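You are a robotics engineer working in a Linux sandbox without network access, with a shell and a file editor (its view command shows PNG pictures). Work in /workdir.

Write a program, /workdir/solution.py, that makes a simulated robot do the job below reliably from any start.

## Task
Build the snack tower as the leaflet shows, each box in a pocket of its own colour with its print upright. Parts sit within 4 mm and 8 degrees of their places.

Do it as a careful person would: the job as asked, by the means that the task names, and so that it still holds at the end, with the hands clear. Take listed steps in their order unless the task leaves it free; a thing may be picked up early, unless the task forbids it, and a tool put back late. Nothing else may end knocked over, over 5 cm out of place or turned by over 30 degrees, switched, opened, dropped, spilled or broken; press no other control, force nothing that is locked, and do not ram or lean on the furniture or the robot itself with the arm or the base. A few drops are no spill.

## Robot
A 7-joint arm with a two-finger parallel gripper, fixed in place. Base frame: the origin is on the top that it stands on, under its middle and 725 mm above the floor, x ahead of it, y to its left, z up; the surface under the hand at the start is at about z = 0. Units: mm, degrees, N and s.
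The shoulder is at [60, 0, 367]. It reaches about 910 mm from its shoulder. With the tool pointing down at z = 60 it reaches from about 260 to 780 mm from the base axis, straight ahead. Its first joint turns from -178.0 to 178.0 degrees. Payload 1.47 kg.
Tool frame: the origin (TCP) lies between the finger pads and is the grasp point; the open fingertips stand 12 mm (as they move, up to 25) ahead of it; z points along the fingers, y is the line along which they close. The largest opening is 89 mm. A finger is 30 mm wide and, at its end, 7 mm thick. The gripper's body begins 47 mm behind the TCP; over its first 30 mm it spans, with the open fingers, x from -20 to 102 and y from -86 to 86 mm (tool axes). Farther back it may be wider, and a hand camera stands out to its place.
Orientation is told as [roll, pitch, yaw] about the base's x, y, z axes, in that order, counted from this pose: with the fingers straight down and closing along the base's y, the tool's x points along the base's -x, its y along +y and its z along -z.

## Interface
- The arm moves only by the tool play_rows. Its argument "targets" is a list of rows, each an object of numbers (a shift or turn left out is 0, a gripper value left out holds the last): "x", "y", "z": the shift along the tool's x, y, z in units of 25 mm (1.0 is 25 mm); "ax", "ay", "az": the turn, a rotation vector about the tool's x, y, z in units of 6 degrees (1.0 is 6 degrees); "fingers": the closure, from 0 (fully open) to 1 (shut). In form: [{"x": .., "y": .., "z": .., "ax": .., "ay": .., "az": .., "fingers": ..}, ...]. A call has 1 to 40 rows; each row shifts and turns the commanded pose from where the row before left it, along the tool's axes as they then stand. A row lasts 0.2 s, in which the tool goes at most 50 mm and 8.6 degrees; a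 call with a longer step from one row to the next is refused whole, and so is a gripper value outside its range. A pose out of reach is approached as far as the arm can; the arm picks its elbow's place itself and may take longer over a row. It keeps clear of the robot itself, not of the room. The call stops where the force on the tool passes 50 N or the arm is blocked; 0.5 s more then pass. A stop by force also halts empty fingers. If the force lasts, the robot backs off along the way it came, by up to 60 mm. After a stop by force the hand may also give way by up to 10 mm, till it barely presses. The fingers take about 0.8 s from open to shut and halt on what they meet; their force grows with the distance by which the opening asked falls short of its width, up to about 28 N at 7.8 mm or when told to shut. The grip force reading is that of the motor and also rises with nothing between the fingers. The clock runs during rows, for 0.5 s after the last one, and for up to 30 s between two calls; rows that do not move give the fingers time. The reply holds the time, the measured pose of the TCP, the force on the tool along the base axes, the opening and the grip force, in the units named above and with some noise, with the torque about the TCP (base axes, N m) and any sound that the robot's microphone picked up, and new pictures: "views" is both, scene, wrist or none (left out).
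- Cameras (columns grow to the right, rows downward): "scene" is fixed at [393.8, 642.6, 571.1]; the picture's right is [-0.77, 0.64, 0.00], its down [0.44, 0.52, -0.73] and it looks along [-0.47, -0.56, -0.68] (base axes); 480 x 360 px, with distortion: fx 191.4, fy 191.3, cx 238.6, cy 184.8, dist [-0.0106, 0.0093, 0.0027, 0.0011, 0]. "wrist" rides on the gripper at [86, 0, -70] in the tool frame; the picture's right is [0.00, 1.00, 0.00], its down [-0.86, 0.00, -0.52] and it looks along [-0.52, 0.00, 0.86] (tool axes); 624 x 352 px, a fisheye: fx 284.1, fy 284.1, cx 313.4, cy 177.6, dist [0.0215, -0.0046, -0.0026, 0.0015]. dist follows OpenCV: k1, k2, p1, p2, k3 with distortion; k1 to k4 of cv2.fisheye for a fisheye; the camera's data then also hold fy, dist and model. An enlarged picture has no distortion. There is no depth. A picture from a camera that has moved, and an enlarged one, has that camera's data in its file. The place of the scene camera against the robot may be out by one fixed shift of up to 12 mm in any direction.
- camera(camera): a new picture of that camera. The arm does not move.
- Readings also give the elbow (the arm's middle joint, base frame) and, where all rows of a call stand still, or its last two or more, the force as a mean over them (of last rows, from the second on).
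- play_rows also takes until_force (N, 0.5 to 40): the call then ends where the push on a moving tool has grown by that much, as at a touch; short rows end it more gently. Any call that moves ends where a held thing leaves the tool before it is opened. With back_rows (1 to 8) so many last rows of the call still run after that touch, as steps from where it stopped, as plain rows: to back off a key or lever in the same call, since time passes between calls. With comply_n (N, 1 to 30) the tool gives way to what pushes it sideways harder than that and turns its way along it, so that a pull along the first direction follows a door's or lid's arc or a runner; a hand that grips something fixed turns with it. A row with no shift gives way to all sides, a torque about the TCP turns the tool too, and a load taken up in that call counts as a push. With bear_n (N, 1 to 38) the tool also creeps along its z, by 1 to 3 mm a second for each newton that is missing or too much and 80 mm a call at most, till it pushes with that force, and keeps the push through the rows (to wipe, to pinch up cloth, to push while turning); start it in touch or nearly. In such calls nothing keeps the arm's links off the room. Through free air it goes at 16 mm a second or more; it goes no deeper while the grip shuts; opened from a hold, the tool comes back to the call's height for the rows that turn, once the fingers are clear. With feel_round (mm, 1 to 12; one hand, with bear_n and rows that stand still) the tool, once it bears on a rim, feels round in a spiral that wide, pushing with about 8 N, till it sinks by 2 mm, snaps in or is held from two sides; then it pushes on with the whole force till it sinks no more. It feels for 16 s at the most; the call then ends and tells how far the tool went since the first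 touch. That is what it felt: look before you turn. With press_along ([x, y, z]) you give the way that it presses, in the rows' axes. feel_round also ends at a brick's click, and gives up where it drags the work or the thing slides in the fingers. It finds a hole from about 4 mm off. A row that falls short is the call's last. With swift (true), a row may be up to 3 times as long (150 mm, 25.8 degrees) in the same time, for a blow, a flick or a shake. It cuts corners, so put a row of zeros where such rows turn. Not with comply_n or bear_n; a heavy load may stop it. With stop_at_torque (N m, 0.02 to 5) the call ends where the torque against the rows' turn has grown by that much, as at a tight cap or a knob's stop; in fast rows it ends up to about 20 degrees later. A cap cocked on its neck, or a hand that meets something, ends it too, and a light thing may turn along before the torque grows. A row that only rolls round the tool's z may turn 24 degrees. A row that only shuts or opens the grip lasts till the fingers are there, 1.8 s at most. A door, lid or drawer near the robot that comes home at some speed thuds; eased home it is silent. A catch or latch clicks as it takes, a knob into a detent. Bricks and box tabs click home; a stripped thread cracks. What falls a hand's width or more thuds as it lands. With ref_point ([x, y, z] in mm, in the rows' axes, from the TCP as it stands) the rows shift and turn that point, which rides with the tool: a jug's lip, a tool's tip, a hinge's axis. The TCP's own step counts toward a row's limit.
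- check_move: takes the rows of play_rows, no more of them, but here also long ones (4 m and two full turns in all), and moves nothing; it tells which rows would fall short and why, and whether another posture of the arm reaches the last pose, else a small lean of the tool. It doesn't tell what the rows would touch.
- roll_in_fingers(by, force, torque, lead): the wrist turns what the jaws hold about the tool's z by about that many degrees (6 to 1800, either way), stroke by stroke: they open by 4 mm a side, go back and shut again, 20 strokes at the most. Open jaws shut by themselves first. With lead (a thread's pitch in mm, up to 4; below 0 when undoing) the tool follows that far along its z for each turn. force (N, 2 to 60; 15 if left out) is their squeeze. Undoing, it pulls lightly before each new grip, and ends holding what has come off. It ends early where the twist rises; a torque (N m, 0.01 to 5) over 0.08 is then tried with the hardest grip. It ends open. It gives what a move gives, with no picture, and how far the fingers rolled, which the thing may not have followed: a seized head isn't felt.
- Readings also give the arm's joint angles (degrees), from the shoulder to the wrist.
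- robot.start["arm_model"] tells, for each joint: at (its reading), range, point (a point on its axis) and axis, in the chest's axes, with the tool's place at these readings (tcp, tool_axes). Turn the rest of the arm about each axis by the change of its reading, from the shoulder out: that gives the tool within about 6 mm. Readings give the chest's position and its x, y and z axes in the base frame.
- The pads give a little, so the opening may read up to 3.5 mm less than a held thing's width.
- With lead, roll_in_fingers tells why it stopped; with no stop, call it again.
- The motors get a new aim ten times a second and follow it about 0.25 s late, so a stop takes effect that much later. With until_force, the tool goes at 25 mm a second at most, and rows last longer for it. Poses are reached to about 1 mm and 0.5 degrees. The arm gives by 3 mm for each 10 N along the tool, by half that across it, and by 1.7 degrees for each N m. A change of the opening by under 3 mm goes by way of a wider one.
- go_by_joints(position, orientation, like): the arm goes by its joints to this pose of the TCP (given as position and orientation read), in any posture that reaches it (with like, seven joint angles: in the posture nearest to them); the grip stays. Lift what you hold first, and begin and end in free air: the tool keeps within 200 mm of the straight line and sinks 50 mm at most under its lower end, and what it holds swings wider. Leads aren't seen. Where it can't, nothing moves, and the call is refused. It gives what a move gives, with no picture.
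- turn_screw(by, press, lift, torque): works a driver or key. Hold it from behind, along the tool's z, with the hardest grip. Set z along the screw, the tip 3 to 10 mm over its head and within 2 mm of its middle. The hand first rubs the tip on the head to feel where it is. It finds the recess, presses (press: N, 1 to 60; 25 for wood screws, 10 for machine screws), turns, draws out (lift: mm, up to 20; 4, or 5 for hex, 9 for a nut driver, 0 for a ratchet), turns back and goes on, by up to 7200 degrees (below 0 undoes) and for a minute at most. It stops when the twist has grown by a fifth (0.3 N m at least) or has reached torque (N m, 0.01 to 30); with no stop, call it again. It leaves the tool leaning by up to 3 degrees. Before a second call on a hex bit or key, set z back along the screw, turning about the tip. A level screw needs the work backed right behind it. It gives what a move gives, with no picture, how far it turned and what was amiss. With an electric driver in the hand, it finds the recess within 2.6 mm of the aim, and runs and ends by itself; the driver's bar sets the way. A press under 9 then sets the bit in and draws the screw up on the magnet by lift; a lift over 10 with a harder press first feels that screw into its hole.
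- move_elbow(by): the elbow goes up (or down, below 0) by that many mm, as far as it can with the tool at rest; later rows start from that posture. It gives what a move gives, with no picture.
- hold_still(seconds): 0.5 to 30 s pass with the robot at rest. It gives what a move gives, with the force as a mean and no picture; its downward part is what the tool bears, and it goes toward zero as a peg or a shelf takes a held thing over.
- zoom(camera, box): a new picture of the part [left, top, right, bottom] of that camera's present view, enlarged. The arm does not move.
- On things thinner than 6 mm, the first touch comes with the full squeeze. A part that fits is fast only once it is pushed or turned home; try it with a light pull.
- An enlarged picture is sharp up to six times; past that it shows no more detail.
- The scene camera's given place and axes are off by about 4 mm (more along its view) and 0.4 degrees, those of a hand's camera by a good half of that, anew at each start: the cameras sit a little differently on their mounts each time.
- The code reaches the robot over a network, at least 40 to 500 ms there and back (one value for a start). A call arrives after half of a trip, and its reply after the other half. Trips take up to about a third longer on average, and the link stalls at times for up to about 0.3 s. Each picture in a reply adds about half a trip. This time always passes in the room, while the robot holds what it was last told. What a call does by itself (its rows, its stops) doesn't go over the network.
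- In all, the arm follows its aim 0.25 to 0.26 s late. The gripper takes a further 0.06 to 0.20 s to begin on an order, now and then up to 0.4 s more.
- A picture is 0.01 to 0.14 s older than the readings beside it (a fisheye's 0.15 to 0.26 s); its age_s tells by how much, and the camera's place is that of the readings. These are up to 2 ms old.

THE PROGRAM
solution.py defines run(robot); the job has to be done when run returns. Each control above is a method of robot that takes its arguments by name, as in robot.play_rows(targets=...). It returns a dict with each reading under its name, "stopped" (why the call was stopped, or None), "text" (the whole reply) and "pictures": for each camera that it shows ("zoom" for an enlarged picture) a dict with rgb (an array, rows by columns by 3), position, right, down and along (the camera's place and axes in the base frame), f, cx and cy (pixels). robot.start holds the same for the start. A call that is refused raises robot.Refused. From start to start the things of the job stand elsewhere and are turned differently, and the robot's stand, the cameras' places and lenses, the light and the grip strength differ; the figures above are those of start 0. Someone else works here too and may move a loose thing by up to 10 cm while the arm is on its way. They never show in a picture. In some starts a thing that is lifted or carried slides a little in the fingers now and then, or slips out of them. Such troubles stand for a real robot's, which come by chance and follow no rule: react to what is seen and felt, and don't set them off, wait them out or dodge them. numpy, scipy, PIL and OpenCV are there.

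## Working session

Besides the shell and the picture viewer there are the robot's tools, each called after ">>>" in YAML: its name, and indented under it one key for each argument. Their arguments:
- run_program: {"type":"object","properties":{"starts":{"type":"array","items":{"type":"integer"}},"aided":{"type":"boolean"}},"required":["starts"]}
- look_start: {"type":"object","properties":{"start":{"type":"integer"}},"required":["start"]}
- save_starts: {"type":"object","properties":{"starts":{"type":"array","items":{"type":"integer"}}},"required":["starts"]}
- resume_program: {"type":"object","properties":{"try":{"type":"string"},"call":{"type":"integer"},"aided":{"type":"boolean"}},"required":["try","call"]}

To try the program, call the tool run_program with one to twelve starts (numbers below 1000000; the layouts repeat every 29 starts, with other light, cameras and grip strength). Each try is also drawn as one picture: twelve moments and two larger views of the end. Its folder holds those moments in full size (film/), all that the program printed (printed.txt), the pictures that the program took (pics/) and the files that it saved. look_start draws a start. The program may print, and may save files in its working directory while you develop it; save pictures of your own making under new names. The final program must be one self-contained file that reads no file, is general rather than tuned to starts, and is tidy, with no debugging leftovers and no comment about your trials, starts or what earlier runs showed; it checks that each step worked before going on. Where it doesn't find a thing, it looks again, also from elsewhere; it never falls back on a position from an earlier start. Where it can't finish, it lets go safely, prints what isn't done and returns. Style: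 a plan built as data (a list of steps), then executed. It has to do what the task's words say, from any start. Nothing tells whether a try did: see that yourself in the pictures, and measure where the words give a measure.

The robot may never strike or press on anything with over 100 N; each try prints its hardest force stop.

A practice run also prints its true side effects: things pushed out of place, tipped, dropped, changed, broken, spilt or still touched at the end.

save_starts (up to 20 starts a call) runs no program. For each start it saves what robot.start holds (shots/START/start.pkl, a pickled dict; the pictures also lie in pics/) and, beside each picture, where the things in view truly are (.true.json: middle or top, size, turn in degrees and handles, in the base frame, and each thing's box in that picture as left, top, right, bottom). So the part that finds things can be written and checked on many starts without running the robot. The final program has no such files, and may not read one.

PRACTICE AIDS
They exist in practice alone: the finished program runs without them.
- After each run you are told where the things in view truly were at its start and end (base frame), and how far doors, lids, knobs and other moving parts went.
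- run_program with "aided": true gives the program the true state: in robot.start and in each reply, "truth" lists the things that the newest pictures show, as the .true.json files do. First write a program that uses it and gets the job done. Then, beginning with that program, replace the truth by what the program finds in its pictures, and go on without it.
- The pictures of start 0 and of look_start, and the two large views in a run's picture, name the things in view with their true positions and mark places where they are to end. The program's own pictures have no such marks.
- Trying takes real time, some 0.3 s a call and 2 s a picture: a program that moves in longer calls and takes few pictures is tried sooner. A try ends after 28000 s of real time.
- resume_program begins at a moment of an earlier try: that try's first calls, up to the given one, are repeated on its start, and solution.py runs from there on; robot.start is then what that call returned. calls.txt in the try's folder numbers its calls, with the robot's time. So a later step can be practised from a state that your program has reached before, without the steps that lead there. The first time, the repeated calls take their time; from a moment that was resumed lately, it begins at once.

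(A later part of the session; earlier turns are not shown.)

View /tmp/m.png

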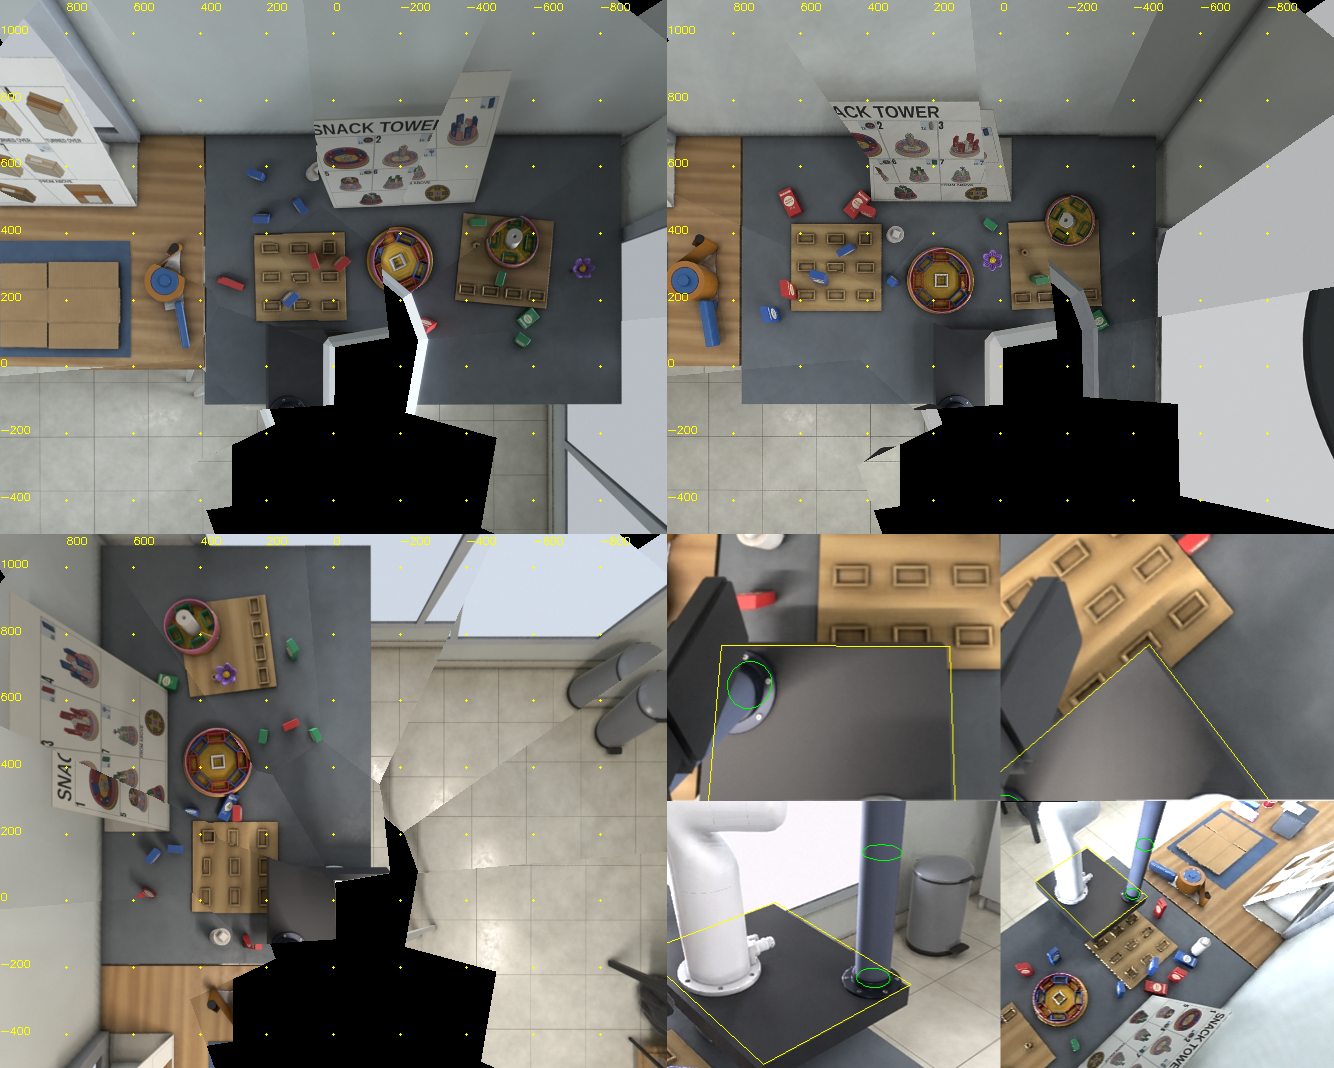

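```bash
cd /workdir; mkdir -p src
cat > src/p1_geometry.py <<'E'
"""Builds the snack tower.

The program keeps a model of the table and of everything on it, fitted to
pictures from the hand's camera. PLAN lists the leaflet's steps. Each step
finds its part, plans a grasp that also suits the part's seat, measures how
the part lies in the fingers, puts it in, and looks whether it sits there.
Units: mm, N; angles are in degrees except joint angles, which are radians.
"""
from collections import namedtuple
from itertools import product

import cv2
import numpy as np
from scipy import ndimage
from scipy.spatial.transform import Rotation

# ---------------------------------------------------------------- geometry

UP = np.array([0.0, 0.0, 1.0])


def shift(x=0.0, y=0.0, z=0.0):
    pose = np.eye(4)
    pose[:3, 3] = x, y, z
    return pose


def twist(rotvec, offset=(0, 0, 0)):
    """The pose with this rotation vector (radians) and this origin."""
    pose = shift(*offset)
    pose[:3, :3] = cv2.Rodrigues(np.asarray(rotvec, float))[0]
    return pose


def turn(axis, degrees):
    return twist(np.radians(degrees) * np.eye(3)["xyz".index(axis)])


def inverse(pose):
    return np.linalg.inv(pose)


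def carry(pose, points):
    """Points moved by a pose, or by each pose of a stack."""
    return points @ np.swapaxes(pose[..., :3, :3], -1, -2) + pose[..., None, :3, 3]


def rotvec_of(pose):
    return Rotation.from_matrix(pose[..., :3, :3]).as_rotvec()


def norm(vectors):
    return np.sqrt((np.asarray(vectors) ** 2).sum(-1))


def unit(vectors):
    return vectors / (norm(vectors)[..., None] + 1e-12)


def apart(a, b):
    """Distance and angle between two poses."""
    return norm(a[..., :3, 3] - b[..., :3, 3]), np.degrees(norm(rotvec_of(inverse(a) @ b)))


def between(a, b, share):
    pose = a @ twist(rotvec_of(inverse(a) @ b) * share)
    pose[:3, 3] = a[:3, 3] + share * (b[:3, 3] - a[:3, 3])
    return pose


def tilt_of(pose):
    return np.degrees(np.arccos(np.clip(pose[..., 2, 2], -1, 1)))


def yaw_of(pose):
    return np.degrees(np.arctan2(pose[..., 1, 0], pose[..., 0, 0]))


def steps(low, high, pitch):
    """Evenly spread values from low to high, at most a pitch apart."""
    return np.linspace(low, high, int(np.ceil((high - low) / pitch - 1e-6)) + 1)


def lattice(*axes):
    return np.stack(np.meshgrid(*axes, indexing="ij"), -1).reshape(-1, len(axes))


# A block or an elliptic cylinder round its z axis; bore is the half size of a hole along z.
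Solid = namedtuple("Solid", "pose half bore round colour")


def block(colour, width, depth, z0, z1, at=np.eye(4), bore=(0, 0), is_round=False):
    return Solid(at @ shift(z=(z0 + z1) / 2), np.array([width, depth, z1 - z0]) / 2,
                 np.array(bore) / 2, is_round, colour)


def cylinder(colour, diameter, z0, z1, at=np.eye(4), bore=0):
    return block(colour, diameter, diameter, z0, z1, at, (bore, bore), True)


def placed(solids, pose):
    return [solid._replace(pose=pose @ solid.pose) for solid in solids]


def outline_distance(solid, half, x, y):
    if solid.round:
        return (np.hypot(x / half[0], y / half[1]) - 1) * min(half[:2])
    x, y = np.abs(x) - half[0], np.abs(y) - half[1]
    return np.hypot(np.maximum(x, 0), np.maximum(y, 0)) + np.minimum(np.maximum(x, y), 0)


def distance_to(solid, points):
    local = (points - solid.pose[:3, 3]) @ solid.pose[:3, :3]
    x, y, z = local[..., 0], local[..., 1], np.abs(local[..., 2]) - solid.half[2]
    side = outline_distance(solid, solid.half, x, y)
    if solid.bore[0]:
        side = np.maximum(side, -outline_distance(solid, solid.bore, x, y))
    return np.hypot(np.maximum(side, 0), np.maximum(z, 0)) + np.minimum(np.maximum(side, z), 0)


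def clearance(solids, centres, radii, enough=40.0):
    """For each set of spheres (centres: sets x spheres x 3), its least gap to the solids."""
    gaps = np.full(len(centres), float(enough))
    if len(centres):
        low, high = centres.min(1), centres.max(1)
        middle, spread = (low + high) / 2, norm(high - low) / 2 + radii.max()
        for solid in solids:
            near = np.flatnonzero(distance_to(solid, middle) - spread < gaps)
            if len(near):
                gaps[near] = np.minimum(gaps[near], (distance_to(solid, centres[near]) - radii).min(1))
    return gaps


def slab_span(start, way, half):
    way = np.where(np.abs(way) < 1e-9, 1e-9, way)
    a, b = (-half - start) / way, (half - start) / way
    return np.minimum(a, b), np.maximum(a, b)


def outline_span(solid, half, start, ways):
    if not solid.round:
        (x0, x1), (y0, y1) = (slab_span(start[k], ways[:, k], half[k]) for k in (0, 1))
        return np.maximum(x0, y0), np.minimum(x1, y1)
    start, ways = start[:2] / half[:2], ways[:, :2] / half[:2]
    a, b = (ways ** 2).sum(1) + 1e-15, ways @ start
    square = b * b - a * (start @ start - 1)
    root = np.sign(square) * np.sqrt(np.abs(square))
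    return (-b - root) / a, (-b + root) / a


def cast(solids, origin, ways):
    """How far each ray goes and which solid it meets first (-1: none)."""
    depth, index = np.full(len(ways), np.inf), np.full(len(ways), -1)
    for k, solid in enumerate(solids):
        offset = solid.pose[:3, 3] - origin
        radius, far = norm(solid.half), norm(offset)
        cone = np.sqrt(far ** 2 - radius ** 2) if far > radius else -np.inf
        rays = np.flatnonzero(ways @ offset > cone)
        if not len(rays):
            continue
        start, local = -offset @ solid.pose[:3, :3], ways[rays] @ solid.pose[:3, :3]
        (a, b), (z0, z1) = outline_span(solid, solid.half, start, local), slab_span(start[2], local[:, 2], solid.half[2])
        a, b = np.maximum(a, z0), np.minimum(b, z1)
        if solid.bore[0]:
            c, d = outline_span(solid, solid.bore, start, local)
            a = np.where((c < a) & (a < d), d, a)
        hit = (a < b) & (a > 0) & (a < depth[rays])
        depth[rays[hit]], index[rays[hit]] = a[hit], k
    return depth, index


def edges_of(solid, eye, pitch):
    """Points along a solid's edges, as seen from the eye, and the edges' directions there."""
    points, tangents = [], []

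    def line(a, b):
        a, b = np.array(a), np.array(b)
        count = max(1, int(norm(b - a) / pitch))
        points.append(a + np.outer((np.arange(count) + 0.5) / count, b - a))
        tangents.append(np.tile(unit(b - a), (count, 1)))

    top = solid.half[2]
    for half in [solid.half[:2]] + [solid.bore] * bool(solid.bore[0]):
        if solid.round:
            angle = np.linspace(0, 2 * np.pi, max(8, int(np.pi * half.sum() / pitch)), endpoint=False)
            for z in (-top, top):
                points.append(np.c_[half[0] * np.cos(angle), half[1] * np.sin(angle), 0 * angle + z])
                tangents.append(unit(np.c_[-half[0] * np.sin(angle), half[1] * np.cos(angle), 0 * angle]))
            seen = ((eye - solid.pose[:3, 3]) @ solid.pose[:3, :3])[:2] / half
            spread = np.arccos(min(1.0, 1 / (norm(seen) + 1e-9)))
            uprights = [half * (np.cos(a), np.sin(a)) for a in np.arctan2(seen[1], seen[0]) + np.array([-spread, spread])]
        else:
            uprights = [half * sign for sign in ((1, 1), (-1, 1), (-1, -1), (1, -1))]
            for z, k in product((-top, top), range(4)):
                line((*uprights[k - 1], z), (*uprights[k], z))
        for corner in uprights:
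            line((*corner, -top), (*corner, top))
    return carry(solid.pose, np.vstack(points)), np.vstack(tangents) @ solid.pose[:3, :3].T


def spheres_of(solids):
    """Spheres that fill the solids, each a little larger than would just fit."""
    centres, radii = [], []
    for solid in solids:
        radius = solid.half.min()
        inner = lattice(*(steps(radius - h, h - radius, 1.5 * radius) for h in solid.half))
        if solid.round:
            inner[:, :2] /= np.maximum(1, norm(inner[:, :2] / np.maximum(solid.half[:2] - radius, 1e-6)))[:, None]
        centres.append(carry(solid.pose, inner))
        radii.append(np.full(len(inner), 1.1 * radius))
    return np.vstack(centres), np.concatenate(radii)


E
cat > src/p3_arm.py <<'E'
# ---------------------------------------------------------------- the robot

OPEN = 88.7
DOWN = np.diag([-1.0, 1.0, -1.0, 1.0])     # the tool's pose at orientation zero
PAD_CORNERS = lattice([-14, 14], [1, 6], [-1])

STAND = [block(DARK, 270, 345, 68, 100, shift(5, 42.5)),
         cylinder(DARK, 200, 0, 68),
         cylinder(DARK, 56, 100, 1600, shift(-100, 170)),
         cylinder(DARK, 84, 100, 122, shift(-100, 170))]
COLUMN = [cylinder(WHITE, 130, 100, 430, shift(60, 0))]


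class Blocked(Exception):
    """A move could not be planned, or ended early."""


def finger_tip(opening):
    """How far the fingertips stand ahead of the TCP; the fingers swing on 55 mm links."""
    return np.sqrt(55 ** 2 - (opening / 2 - 9) ** 2) - 29.9


def finger_solids(opening):
    half, tip = opening / 2, finger_tip(opening)
    return [block(HAND, width, outer - inner, tip - back, tip - front, shift(y=side * (half + (inner + outer) / 2)))
            for side in (-1, 1)
            for width, inner, outer, front, back in ((30, 0, 7, 0, 40), (28, 1, 13, 17, 44), (30, 3, 24, 36, 60),
                                                     (30, 10, 40, 50, 84))]


PALM = [block(HAND, 42, 104, -92, -47), block(HAND, 92, 84, -165, -88, shift(-6)),
        block(HAND, 40, 44, -98, -58, shift(90)), block(HAND, 50, 24, -122, -92, shift(58))]


def hand_spheres(opening):
    centres, radii = spheres_of(finger_solids(opening) + PALM)
    corners = PAD_CORNERS + (0, opening / 2, finger_tip(opening))
    return np.vstack([centres, corners, corners * (1, -1, 1)]), np.r_[radii, np.ones(2 * len(corners))]


class Chain:
    """The arm's kinematics. Every method takes stacks of postures or poses."""
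    LINK_RADII = np.array([50, 52, 58, 68, 58, 58, 60, 64, 82, 70, 70, 70])

    def __init__(self, start):
        model = start["arm_model"]
        chest = np.round(start["chest position"])
        self.at = np.radians(model["at"])
        self.low, self.high = np.radians(model["range"]).T
        self.points, self.axes = np.array(model["point"]) + chest, unit(np.array(model["axis"], float))
        self.tool = shift(*(model["tcp"] + chest))
        self.tool[:3, :3] = Rotation.from_matrix(np.array(model["tool_axes"]).T).as_matrix()
        self.cross = np.array([np.cross(np.eye(3), axis) for axis in self.axes])

    def forward(self, q):
        """The tool's poses, and a point and the direction of each joint's axis."""
        angle = (q - self.at)[..., None, None]
        turns = np.eye(3) + np.sin(angle) * self.cross + (1 - np.cos(angle)) * (self.cross @ self.cross)
        pose = np.tile(np.eye(4), (len(q), 1, 1))
        rot, origin = pose[:, :3, :3], pose[:, :3, 3]
        points, axes = np.empty((2, len(q), 7, 3))
        for k in range(7):
            points[:, k], axes[:, k] = rot @ self.points[k] + origin, rot @ self.axes[k]
            rot = rot @ turns[:, k]
            origin = points[:, k] - rot @ self.points[k]
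        pose[:, :3, :3], pose[:, :3, 3] = rot, origin
        return pose @ self.tool, points, axes

    def jacobian(self, q):
        pose, points, axes = self.forward(q)
        moves = np.cross(axes, pose[:, None, :3, 3] - points) / 300
        return pose, np.concatenate([moves, axes], 2).transpose(0, 2, 1)

    def solve(self, goals, q, rounds=30):
        """Postures that reach the goals, found from q with little swivel of the elbow."""
        q, active = np.array(q, float), np.arange(len(q))
        ease = np.array([1, 1, 0.03, 1, 1, 1, 50])
        for _ in range(rounds):
            pose, jac = self.jacobian(q[active])
            error = np.c_[(goals[active, :3, 3] - pose[:, :3, 3]) / 300, np.cross(pose[:, :3, 2], goals[active, :3, 2])]
            eased = jac * ease
            step = eased.transpose(0, 2, 1) @ np.linalg.solve(eased @ jac.transpose(0, 2, 1) + 4e-4 * np.eye(6), error[..., None])
            step = step[..., 0] / np.maximum(1, np.abs(step[:, :6, 0]).max(1, keepdims=True) / 0.5)
            q[active, :6] = np.clip(q[active] + step, self.low + 0.04, self.high - 0.04)[:, :6]
            active = active[norm(error) > 5e-4]
            if not len(active):
                break
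        pose = self.forward(q)[0]
        roll = np.arctan2((goals[:, :3, 0] * pose[:, :3, 1]).sum(1), (goals[:, :3, 0] * pose[:, :3, 0]).sum(1))
        q[:, 6] = (q[:, 6] + roll + np.pi) % (2 * np.pi) - np.pi
        reached = (norm(goals[:, :3, 3] - pose[:, :3, 3]) < 0.5) & (norm(goals[:, :3, 2] - pose[:, :3, 2]) < 0.004)
        return q, reached & (np.abs(q[:, 6]) < self.high[6] - 0.1)

    def postures(self, goals, widely=False):
        """Postures for the goals, with the index of the goal that each reaches."""
        wrist = goals[:, :3, 3] - 200 * goals[:, :3, 2] - self.points[0]
        bearing = np.arctan2(wrist[:, 1], wrist[:, 0])
        seeds = [(0, 0, 0, 2.0, bend, 0.8, 0) for bend in (0, 1.5, -1.5)]
        if widely:
            seeds += [(-swivel, lean, swivel, 2.2, bend, 0.8, 0) for swivel in (-1.2, -0.6, 0.6, 1.2)
                      for lean in (-0.5, 0.6) for bend in (1.2, -1.2)]
            seeds += [(np.pi, -0.6, swivel, 2.0, bend, 0.8, 0) for swivel in (-2.6, 2.6) for bend in (1.2, -1.2)]
        which = np.repeat(np.arange(len(goals)), len(seeds))
        q = np.tile(np.array(seeds, float), (len(goals), 1))
        q[:, 0] = (q[:, 0] + bearing[which] + np.pi) % (2 * np.pi) - np.pi
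        q, reached = self.solve(goals[which], q)
        keep = np.flatnonzero(reached)
        keep = keep[np.unique(np.c_[which[keep], np.round(q[keep, :6] / 0.4)], axis=0, return_index=True)[1]]
        return q[keep], which[keep]

    def strain(self, q):
        """A cost for postures that are twisted, close to a limit or close to singular."""
        room = np.minimum(q - self.low, self.high - q)
        weakest = np.linalg.svd(self.jacobian(q)[1], compute_uv=False)[:, -1]
        return (0.5 * np.abs(q[:, 2]) + 0.3 * np.abs(q[:, 4]) + 6 * np.maximum(0.25 - room, 0).sum(1)
                + 8 * np.maximum(0.25 - weakest, 0))

    def links(self, q):
        """The tool's poses and the middles of spheres that cover the arm, from the flange back."""
        pose, points, axes = self.forward(q)
        tcp, way, wrist = pose[:, :3, 3], pose[:, :3, 2], points[:, 5]
        centres = ([tcp - back * way for back in (180, 215, 255)]
                   + [wrist - back * axes[:, 4] for back in (0, 70, 140, 210, 280)] + [points[:, 3]]
                   + [points[:, 1] + share * (points[:, 3] - points[:, 1]) for share in (0.75, 0.5, 0.25)])
        return pose, np.stack(centres, 1)


class Arm:
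    """Moves the robot and keeps track of the pose that it was last told."""

    def __init__(self, robot):
        self.robot, self.chain = robot, Chain(robot.start)
        self.aim = None
        self.read(robot.start)
        self.opening = OPEN

    def read(self, reply, aim=None):
        self.reply = reply
        self.pose = shift(*reply["position"])
        self.pose[:3, :3] = Rotation.from_euler("xyz", reply["orientation"], degrees=True).as_matrix() @ DOWN[:3, :3]
        self.q, self.width = np.radians(reply["joint angles"]), reply["width"]
        on_aim = aim is not None and not reply["stopped"] and np.all(np.less(apart(aim, self.pose), (5, 2.5)))
        self.aim = aim if on_aim else self.pose
        return on_aim

    def line(self, goal, pitch=40.0, degrees=7.0, **options):
        """Goes straight to the goal; tells whether it got there."""
        distance, angle = apart(self.aim, goal)
        count = max(1, int(np.ceil(max(distance / pitch, angle / degrees))))
        poses = [between(self.aim, goal, k / count) for k in range(count + 1)]
        for first in range(0, count, 40):
            part = poses[first:first + 41]
            moves = [inverse(a) @ b for a, b in zip(part, part[1:])]
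            rows = [dict(zip(("x", "y", "z", "ax", "ay", "az"),
                             np.r_[move[:3, 3] / 25, np.degrees(rotvec_of(move)) / 6].tolist())) for move in moves]
            if not self.read(self.robot.play_rows(targets=rows, **options), part[-1]):
                return False
        return True

    def settle(self, goal, within=0.5):
        """Takes out what is left between the measured pose and the goal."""
        for _ in range(3):
            distance, angle = apart(self.pose, goal)
            if distance < within and angle < 0.7 * within:
                break
            self.line(self.aim @ inverse(self.pose) @ goal)

    def fingers(self, opening):
        closure = float(np.clip(1 - opening / OPEN, 0, 1))
        self.read(self.robot.play_rows(targets=[{"fingers": closure}]), self.aim)
        self.opening = opening

    def swing(self, q):
        """Goes to a posture by the joints, in hops that keep close to straight lines."""
        start = self.q
        path = start + np.linspace(0, 1, 25)[:, None] * (q - start)
        poses = self.chain.forward(path)[0]
        tcp, first = poses[:, :3, 3], 0
        while first < len(path) - 1:
            last = len(path) - 1
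            while last > first + 1:
                part = tcp[first:last + 1]
                if (norm(part - np.linspace(part[0], part[-1], len(part))).max() < 130
                        and part[:, 2].min() > min(part[0, 2], part[-1, 2]) - 30):
                    break
                last -= 1
            orientation = Rotation.from_matrix((poses[last] @ DOWN)[:3, :3]).as_euler("xyz", degrees=True)
            try:
                reply = self.robot.go_by_joints(position=tcp[last].tolist(), orientation=orientation.tolist(),
                                                like=np.degrees(path[last]).tolist())
            except self.robot.Refused as refusal:
                raise Blocked(str(refusal)) from None
            if not self.read(reply, poses[last]):
                raise Blocked(reply["stopped"] or "the arm fell short")
            first = last

    def gaps(self, solids, q, opening, load=None):
        """The least gap that the arm, the hand and what it holds leave in each posture."""
        pose, links = self.chain.links(q)
        centres, radii = hand_spheres(opening)
        if load is not None:
            centres, radii = np.vstack([centres, load[0]]), np.r_[radii, load[1]]
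        gaps = np.minimum(clearance(solids + STAND + COLUMN, carry(pose, centres), radii),
                          clearance(solids + STAND, links, self.chain.LINK_RADII) + 5)
        return np.minimum(gaps, clearance(COLUMN, links[:, :5], self.chain.LINK_RADII[:5]) + 15)

    def way_is_clear(self, solids, a, b, load, margin, ends):
        """Whether the joints can go straight from a to b; close to its ends the way may be as tight as they are."""
        share = np.linspace(0, 1, 4 + int(np.abs(b - a).max() / 0.05))
        path = a + share[:, None] * (b - a)
        needed = np.full(len(path), float(margin))
        for q, gap in ends:
            needed = np.minimum(needed, gap - 2 + 40 * np.abs(path - q).max(1))
        if (self.gaps(solids, path[2::5], self.opening, load) < needed[2::5]).any():
            return False
        return (self.gaps(solids, path, self.opening, load) >= needed).all()

    def route(self, solids, goal, load=None, margin=18, effort=40):
        """Postures that lead clear of everything to the goal, or None."""
        both = np.array([self.q, goal])
        ends = list(zip(both, self.gaps(solids, both, self.opening, load)))

        def clear(a, b):
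            return self.way_is_clear(solids, a, b, load, margin, ends)

        if clear(*both):
            return [goal]
        random = np.random.default_rng(0)
        poses = self.chain.forward(both)[0]
        lifts = np.array([shift(x, y, z) for z in (60, 130, 220) for x, y in ((0, 0), (-60, 0), (0, 60), (0, -60))])
        raised = [self.chain.solve(lifts @ pose, np.tile(q, (len(lifts), 1))) for pose, q in zip(poses, both)]
        shares = random.uniform(0, 1, (6 * effort, 1))
        loose = both[0] + shares * (both[1] - both[0]) + random.normal(0, 1, (len(shares), 7)) * (0.4, 0.4, 0.3, 0.5, 0.4, 0.4, 0.2)
        vias = np.vstack([q[ok] for q, ok in raised] + [np.clip(loose, self.chain.low + 0.1, self.chain.high - 0.1)])
        vias = vias[self.gaps(solids, vias, self.opening, load) > margin]
        vias = vias[np.argsort(norm(vias - both[0]) + norm(vias - both[1]))][:effort]
        onward, backward = [], []
        for via in vias:
            from_start, to_goal = clear(both[0], via), clear(via, goal)
            if from_start and to_goal:
                return [via, goal]
            onward += [via] * bool(from_start)
            backward += [via] * bool(to_goal)
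        for a, b in sorted(product(onward, backward), key=lambda pair: norm(pair[0] - pair[1]))[:effort]:
            if clear(a, b):
                return [a, b, goal]
        return None

    def travel(self, solids, goal, load=None):
        route = self.route(solids, goal, load)
        if route is None:
            raise Blocked("no clear way")
        for q in route:
            self.swing(q)


E
python3 - <<'E'
import pickle,numpy as np
from scipy.spatial.transform import Rotation as Rot
for s in range(0,29,3):
    st=pickle.load(open(f'/workdir/shots/{s}/start.pkl','rb')); w=st['pictures']['wrist']
    R=Rot.from_euler('xyz',st['orientation'],degrees=True).as_matrix()@np.diag([-1,1,-1]); C=np.c_[w['right'],w['down'],w['along']]
    print(s,(R.T@(w['position']-st['position'])).round(1),Rot.from_matrix(R.T@C).as_euler('ZXY',degrees=True).round(2),w['f'],w['cx'],w['cy'],w['dist'],st['width'])
E
```

```text
0 [ 86.5   0.2 -69.9] [ 8.990e+01 -3.117e+01  2.000e-02] 284.1 313.4 177.6 [ 0.0215 -0.0046 -0.0026  0.0015] 88.7
3 [ 85.4   0.7 -70.1] [ 8.999e+01 -3.120e+01 -2.000e-02] 284.1 313.4 177.6 [ 0.0215 -0.0046 -0.0026  0.0015] 88.7
6 [ 86.3  -0.1 -69.8] [ 8.993e+01 -3.112e+01 -2.000e-02] 284.1 313.4 177.6 [ 0.0215 -0.0046 -0.0026  0.0015] 88.8
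9 [ 86.3  -0.4 -69.8] [ 9.003e+01 -3.120e+01 -2.000e-02] 284.1 313.4 177.6 [ 0.0215 -0.0046 -0.0026  0.0015] 88.9
12 [ 85.4  -0.1 -70. ] [ 89.9  -31.16  -0.11] 284.1 313.4 177.6 [ 0.0215 -0.0046 -0.0026  0.0015] 89.1
15 [ 85.4  -0.5 -70. ] [ 8.987e+01 -3.105e+01 -8.000e-02] 284.1 313.4 177.6 [ 0.0215 -0.0046 -0.0026  0.0015] 88.6
18 [ 85.8   0.5 -69.8] [ 8.988e+01 -3.121e+01 -5.000e-02] 284.1 313.4 177.6 [ 0.0215 -0.0046 -0.0026  0.0015] 88.7
21 [ 86.   -0.1 -69.9] [ 9.011e+01 -3.115e+01  1.000e-02] 284.1 313.4 177.6 [ 0.0215 -0.0046 -0.0026  0.0015] 88.9
24 [ 85.5   0.7 -70.1] [ 9.000e+01 -3.108e+01 -4.000e-02] 284.1 313.4 177.6 [ 0.0215 -0.0046 -0.0026  0.0015] 88.9
27 [ 86.   -0.5 -69.8] [ 9.005e+01 -3.115e+01  3.000e-02] 284.1 313.4 177.6 [ 0.0215 -0.0046 -0.0026  0.0015] 88.7
```

```bash
cd /workdir; cat > src/p2_things.py <<'E'
# ---------------------------------------------------------------- the things

DARK, WHITE, TAN, RED, BLUE, GREEN, PINK, PURPLE, HAND = range(9)

# solids: the shape, in a frame whose z is up when the thing stands; half: half its overall size.
Kind = namedtuple("Kind", "name colour solids half")

FLOOR = 8.0          # thickness of the base's and the tier's floor, and of the boards
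RING_RADIUS = 67.0   # from the base's middle to its pockets' middles
TIER_RADIUS = 45.0
SHOULDER = 86.0      # from the post's foot to where the tier rests
STEM_SEAT = 30.0     # from the tier's underside to the bottom of the hole in its hub


def pocket_pose(angle, radius):
    return turn("z", angle) @ shift(radius) @ turn("z", 90)


def box_kind(name, colour, width, height):
    return Kind(name, colour, [block(colour, width, 18, 0, height)], np.array([width, 18, height]) / 2)


RED_BOX = box_kind("red wafer box", RED, 40, 80)
BLUE_BOX = box_kind("blue wafer box", BLUE, 40, 80)
GREEN_BOX = box_kind("green mint box", GREEN, 36, 56)
BOXES = (RED_BOX, BLUE_BOX, GREEN_BOX)

BASE = Kind("tower base", PINK,
            [cylinder(TAN, 200, 0, FLOOR), cylinder(PINK, 184, FLOOR, 38, bore=178),
             block(WHITE, 36, 36, FLOOR, 24, bore=(29, 29))]
            + [block((RED, BLUE)[k % 2], 49, 27, FLOOR, 28, pocket_pose(45 * k, RING_RADIUS), (43, 21)) for k in range(8)],
            np.array([100, 100, 19.0]))
POST = Kind("centre post", WHITE,
            [block(WHITE, 26, 26, 0, 16), cylinder(WHITE, 42, 16, SHOULDER), block(WHITE, 20, 20, SHOULDER, 100)],
            np.array([21, 21, 50.0]))
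TIER = Kind("upper tier", PINK,
            [cylinder(TAN, 150, 0, FLOOR), cylinder(PINK, 142, FLOOR, 30, bore=136),
             cylinder(WHITE, 40, FLOOR, 58, bore=8)]
            + [block(GREEN, 45, 27, FLOOR, 24, pocket_pose(90 * k, TIER_RADIUS), (39, 21)) for k in range(4)],
            np.array([75, 75, 29.0]))
FLOWER = Kind("flower topper", PURPLE,
              [cylinder(GREEN, 6, 0, 52), cylinder(TAN, 16, 54, 61)]
              + [block(PURPLE, 30, 17, -2, 2, turn("z", 60 * k) @ shift(16, 0, 60) @ turn("y", -35), is_round=True)
                 for k in range(6)],
              np.array([29, 26, 35.0]))
LEAFLET = Kind("leaflet", WHITE,
               [block(WHITE, 327, 420, -3, 0, turn("y", -54) @ shift(163.5)), block(WHITE, 170, 400, 0, 3, shift(105))],
               np.array([96, 210, 132.0]))
WAFER_BOARD = Kind("wafer board", TAN, [block(TAN, 260, 270, 0, FLOOR)], np.array([130, 135, 10.0]))
MINT_BOARD = Kind("mint board", TAN, [block(TAN, 260, 270, 0, FLOOR)], np.array([130, 135, 10.0]))

# The table's frame has its x toward the back wall. A second wall stands at its right end,
# and a bench with other work on it adjoins its left end.
TABLE_HALF = np.array([400.0, 625.0])
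ROOM = [block(DARK, 4000, 4000, -200, 0),
        block(WHITE, 400, 4000, 0, 1600, shift(595)), block(WHITE, 4000, 400, 0, 1600, shift(0, -820)),
        block(HAND, 700, 600, 0, 90, shift(50, 985)), block(HAND, 300, 600, 0, 290, shift(290, 1100))]


class Thing:
    def __init__(self, kind, pose):
        self.kind, self.pose = kind, pose
        self.seated = False

    @property
    def solids(self):
        return placed(self.kind.solids, self.pose)

    @property
    def middle(self):
        return (self.pose @ shift(z=self.kind.half[2]))[:3, 3]


E
cat > src/p4_vision.py <<'E'
# ---------------------------------------------------------------- pictures

MOUNT = shift(86, 0, -70) @ turn("z", 90) @ turn("x", -31.15)     # the hand's camera in the tool's frame

# colour: its hue, how far a hue may differ, and its least saturation
HUES = {TAN: (38, 22, 0.25), RED: (358, 15, 0.38), BLUE: (218, 22, 0.42), GREEN: (150, 32, 0.33),
        PINK: (327, 16, 0.22), PURPLE: (270, 24, 0.25)}


def likeness(rgb, colour):
    """How much each pixel looks like the colour, from 0 to 1; for white, its pale brightness on a log scale."""
    if colour == WHITE:
        return 1.2 * np.log(rgb.min(-1) + 6)
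    if colour not in HUES:
        return np.zeros(rgb.shape[:-1], np.float32)
    hsv = cv2.cvtColor(rgb, cv2.COLOR_RGB2HSV)
    hue, spread, least = HUES[colour]
    off = np.abs((hsv[..., 0] - hue + 180) % 360 - 180)
    saturation = hsv[..., 1] * hsv[..., 2] / (hsv[..., 2] + 6)
    return np.clip((spread - off) / 10 + 0.5, 0, 1) * np.clip((saturation - least) / 0.2 + 0.5, 0, 1)


class Lens:
    """What is learnt about a camera: its white balance, and how it sits differently from what it reports."""

    def __init__(self):
        self.gains, self.error = np.ones(3, np.float32), np.eye(4)


class View:
    """One undistorted picture, with the hand as it stood."""

    def __init__(self, picture, lens, hand=()):
        self.raw, self.lens, self.hand = np.ascontiguousarray(picture["rgb"]), lens, list(hand)
        self.f, self.centre = picture["f"], np.array([picture["cx"], picture["cy"]])
        self.size = np.array(self.raw.shape[1::-1])
        self.reported = shift(*picture["position"])
        self.reported[:3, :3] = Rotation.from_matrix(np.c_[picture["right"], picture["down"], picture["along"]]).as_matrix()

    @property
    def pose(self):
        return self.reported @ self.lens.error

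    @property
    def eye(self):
        return self.pose[:3, 3]

    @property
    def rgb(self):
        return self.raw * self.lens.gains

    def project(self, points):
        """Pixels and depths of points."""
        local = (points - self.eye) @ self.pose[:3, :3]
        depth = local[..., 2]
        return self.centre + self.f * local[..., :2] / np.maximum(depth, 1e-3)[..., None], depth

    def rays(self, pixels):
        return unit(np.c_[(pixels - self.centre) / self.f, np.ones(len(pixels))] @ self.pose[:3, :3].T)

    def shows(self, pixels, border=2):
        return ((pixels >= border) & (pixels <= self.size - 1 - border)).all(-1)

    def colours(self, pixels):
        """Colours at a two-dimensional array of pixels."""
        where = pixels.astype(np.float32)
        return cv2.remap(self.raw, where[..., 0], where[..., 1], cv2.INTER_LINEAR,
                         borderMode=cv2.BORDER_REPLICATE) * self.lens.gains


# ---------------------------------------------------------------- fitting a thing's edges to pictures

# Points on a thing (in its frame) where a picture should show an edge, with the edge's normal in
# the picture and the colours before and behind it.
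Contour = namedtuple("Contour", "points normals before behind")


def contour_of(thing, view, others, pitch):
    own = thing.solids
    points, tangents = (np.vstack(part) for part in zip(*(edges_of(solid, view.eye, pitch) for solid in own)))
    pixels, depth = view.project(points)
    along = view.project(points + 0.1 * tangents)[0] - pixels
    keep = view.shows(pixels, 4) & (depth > 20) & (norm(along) * depth > 0.025 * view.f)
    points, pixels, depth = points[keep], pixels[keep], depth[keep]
    normals = unit(along[keep][:, ::-1] * (1, -1))
    aside = normals * np.maximum(1.5, 0.7 * view.f / depth)[:, None]
    solids = own + others + view.hand
    reach, index = cast(solids, view.eye, view.rays(np.vstack([pixels, pixels - aside, pixels + aside])))
    reach, index = reach.reshape(3, -1), index.reshape(3, -1)[1:]
    before, behind = np.array([solid.colour for solid in solids] + [DARK])[index]
    mine = (index >= 0) & (index < len(own))
    covered = ((reach[1:] < norm(points - view.eye)) & ~mine).any(0)
    keep = (reach[0] > norm(points - view.eye) - 0.7) & mine.any(0) & ~covered & (before != HAND) & (behind != HAND)
    keep &= (before != behind) | ((before == WHITE) & (index[0] != index[1]) & mine.all(0))
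    before, behind = np.where(mine[0], before, DARK), np.where(mine[1], behind, DARK)
    return Contour(carry(inverse(thing.pose), points[keep]), normals[keep], before[keep], behind[keep])


def edge_offsets(view, contour, pixels, scale, reach):
    """How far along each normal the picture shows its edge (in pixels), and how plainly."""
    stride = max(1.0, scale / 4, reach / 24)
    count = int(reach / stride) + 6
    offsets = np.arange(-count, count + 1) * stride
    sideways = contour.normals[:, None, ::-1] * (1, -1) * stride
    strips = pixels[:, None] + offsets[:, None] * contour.normals[:, None]
    rgb = sum(view.colours(strips + k * sideways) for k in (-1, 0, 1)) / 3
    contrast = np.zeros(rgb.shape[:2])
    plain = contour.before == contour.behind
    for colour in set(contour.before) | set(contour.behind):
        sign = np.where(contour.behind == colour, 1, -1) * ((contour.before == colour) | (contour.behind == colour))
        if colour != DARK:
            contrast[sign != 0] += sign[sign != 0, None] * likeness(rgb[sign != 0], colour)
    response = 3.3 * ndimage.gaussian_filter1d(contrast, 1.3, axis=1, order=1)
    response[plain] = 2 * np.abs(response[plain])
    nearness = np.exp(-0.5 * (offsets / (reach + stride)) ** 2) * (np.abs(offsets) <= reach + stride)
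    rows, best = np.arange(len(pixels)), (np.minimum(response, 0.8 + 0.1 * response) * nearness).argmax(1)
    best = np.clip(best, 3, 2 * count - 3)
    slope = norm(ndimage.gaussian_filter1d(rgb, 0.9, axis=1, order=1))
    around = best[:, None] + np.arange(-2, 3)
    weights = slope[rows[:, None], around] ** 4 + 1e-9
    return (offsets[around] * weights).sum(1) / weights.sum(1), response[rows, best]


def edge_terms(thing, view, contour, reach):
    """Misses in mm, their weights, and their derivatives by the thing's and the camera's motion."""
    points = carry(thing.pose, contour.points)
    pixels, depth = view.project(points)
    scale = view.f / depth
    offsets, response = edge_offsets(view, contour, pixels, scale.mean(), max(reach * scale.mean(), 2.0))
    slant = (contour.normals * (pixels - view.centre)).sum(1) / view.f
    pull = np.c_[contour.normals, -slant] @ view.pose[:3, :3].T
    by_thing = np.c_[pull, np.cross(points - thing.middle, pull)]
    by_camera = -np.c_[pull @ view.pose[:3, :3], np.cross(points - view.eye, pull) @ view.pose[:3, :3]]
    return offsets / scale, np.clip(response / 0.2 - 0.5, 0, 1), np.hypot(0.25, 0.5 / scale), by_thing, by_camera


def trust(mm, degrees, frame=np.eye(4)):
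    """How firmly a pose is known, from its spreads along and about the frame's axes."""
    axes = np.kron(np.eye(2), frame[:3, :3])
    return axes @ np.diag(np.r_[np.broadcast_to(mm, 3), np.radians(np.broadcast_to(degrees, 3))] ** -2.0) @ axes.T


RESTING = trust((20, 20, 0.05), (0.05, 0.05, 30))
FREE = trust(8, 10)


def fit(thing, views, others, prior=RESTING, reach=6.0, lens=None, pitch=None):
    """Moves the thing till its edges match the views; returns the share of them that do, and how many were tried.

    With a lens, that camera's mounting error is estimated as well.
    """
    pitch = pitch or float(np.clip(thing.kind.half.max() / 14, 2, 8))
    first_pose, first_middle = thing.pose, thing.middle
    others = [solid for solid in others if solid.colour != DARK or solid.half[2] < 100]
    contours, share, count = [], 0.0, 0
    for stage, span in enumerate([reach, reach, reach / 2, reach / 3, min(reach / 3, 1.2), min(reach / 3, 1.0)]):
        if stage in (0, 2, 4):
            contours = [(view, contour_of(thing, view, others, pitch)) for view in views]
        terms = [edge_terms(thing, view, contour, span) for view, contour in contours if len(contour.points) > 3]
        if not terms:
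            return 0.0, 0
        miss, plain, spread, by_thing, by_camera = (np.concatenate(part) for part in zip(*terms))
        jac, firm = by_thing, prior
        drift = np.r_[thing.middle - first_middle, rotvec_of(thing.pose @ inverse(first_pose))]
        if lens:
            jac, firm = np.c_[by_thing, by_camera], np.kron(np.diag([1, 0]), prior) + np.kron(np.diag([0, 1]), trust(2.5, 0.3))
            drift = np.r_[drift, lens.error[:3, 3], rotvec_of(lens.error)]
        step = np.zeros(jac.shape[1])
        for width in (0.7, 0.45, 0.3, 0.3):
            left = miss - jac @ step
            weights = plain * 0.3 / spread ** 2 / (1 + (left / (width * span + spread)) ** 2) ** 2
            step = np.linalg.solve(jac.T @ (jac * weights[:, None]) + firm, jac.T @ (weights * miss) - firm @ drift)
        thing.pose = twist(step[3:6], thing.middle + step[:3]) @ shift(*-thing.middle) @ thing.pose
        if lens:
            lens.error = lens.error @ twist(step[9:], step[6:9])
        share, count = float((plain * (np.abs(miss - jac @ step) < 0.4 + 1.5 * spread)).mean()), len(miss)
    return share, count


E
cat > dev/lib.py <<'E'
import glob,json,os,sys,pickle,time
for _f in sorted(glob.glob('/workdir/src/p*.py')): exec(compile(open(_f).read(),_f,'exec'))
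KINDS={k.name:k for k in (RED_BOX,BLUE_BOX,GREEN_BOX,BASE,POST,TIER,FLOWER)}
def loadpic(f):
    f=os.path.splitext(f)[0]; j=json.load(open(f+'.json')); j['rgb']=cv2.imread(f+'.png')[...,::-1].copy(); return j
def loadview(f,lens,opening=OPEN):
    v=View(loadpic(f),lens); v.hand=placed(finger_solids(opening)+PALM[:1],v.reported@inverse(MOUNT)); v.name=f; return v
def truth(s):
    T={}
    for c in ('scene','wrist'):
        for t in json.load(open(f'/workdir/shots/{s%29}/pics/000_{c}.true.json'))['things']: T[(t['name'],tuple(t['centre']))]=t
    return list(T.values())
def true_thing(t):
    k=KINDS[t['name']]; c=t['centre']
    return Thing(k,shift(c[0],c[1],c[2]-k.half[2])@turn('z',t['yaw']))
def draw(v,things,others=(),scale=1,gain=1.3,im=None,all_edges=False):
    if im is None: im=cv2.resize(np.clip(v.raw[...,::-1]*gain,0,255).astype(np.uint8),None,fx=scale,fy=scale,interpolation=cv2.INTER_CUBIC)
    for th in things:
        oth=[s for o in things if o is not th for s in o.solids]+list(others)
        pitch=float(max(1,4*norm(th.middle-v.eye)/v.f/scale))
        P=np.vstack([edges_of(s,v.eye,pitch)[0] for s in th.solids]) if all_edges else carry(th.pose,contour_of(th,v,oth,pitch).points)
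        uv,d=v.project(P)
        for u in ((uv[(d>5)&v.shows(uv,0)]+.5)*scale-.5): im[int(round(u[1])),int(round(u[0]))]=(0,255,255)
    return im
def sheet(ims,cols,path='/tmp/m.png',size=None):
    if size: ims=[cv2.resize(i,(size,int(size*i.shape[0]/i.shape[1])),interpolation=cv2.INTER_AREA) for i in ims]
    h=max(i.shape[0] for i in ims); w=max(i.shape[1] for i in ims); M=np.zeros((-(-len(ims)//cols)*h,cols*w,3),np.uint8)
    for k,i in enumerate(ims): M[k//cols*h:k//cols*h+i.shape[0],k%cols*w:k%cols*w+i.shape[1]]=i
    cv2.imwrite(path,M)
np.set_printoptions(precision=2,suppress=True,linewidth=170)
E
cat > dev/t1.py <<'E'
exec(open('/workdir/dev/lib.py').read())
L=Lens(); P='runs/005_start0/pics/'; T={t['name']:t for t in truth(0)}
ims=[]
for name,fs in (('tower base',['runs/004_start0/pics/007_zoom','runs/004_start0/pics/004_zoom']),('centre post',[P+'013_zoom',P+'017_zoom']),('upper tier',[P+'023_zoom',P+'027_zoom']),('flower topper',[P+'032_zoom',P+'037_zoom'])):
    vs=[loadview(f,L) for f in fs]; th=true_thing(T[name]); t=time.time()
    r=fit(th,vs,[],trust((9,9,3),(.1,.1,10))); print(name,r,th.middle,yaw_of(th.pose),T[name]['centre'],T[name]['yaw'],time.time()-t)
    ims+=[draw(v,[th]) for v in vs]
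ims[1]=draw(loadview('runs/004_start0/pics/004_zoom',L),[true_thing(T['tower base'])]); v=loadview('runs/007_start15/pics/013_zoom',L)
ims.append(draw(v,[Thing(Kind('h',0,v.hand,np.ones(3)),np.eye(4))],all_edges=True))
sheet(ims,3,size=560)
E
python3 dev/t1.py
```

```text
tower base (0.5452702769526209, 718) [ 321.03 -196.26   25.4 ] -64.86543717664146 [321.0, -197.0, 19.0] -65.0 0.04620838165283203
centre post (0.6781547758919346, 179) [576.97  66.44  46.65] -58.26426821640061 [577.0, 66.0, 50.0] -50.0 0.014337778091430664
upper tier (0.41854430060096837, 720) [ 372.   -528.92   36.65] -97.32133306501468 [372.0, -530.0, 37.0] -97.0 0.03811049461364746
flower topper (0.6448518314255385, 285) [ 289.15 -709.18   32.68] -87.75772152040828 [289.0, -710.0, 35.0] -88.0 0.02072310447692871
```

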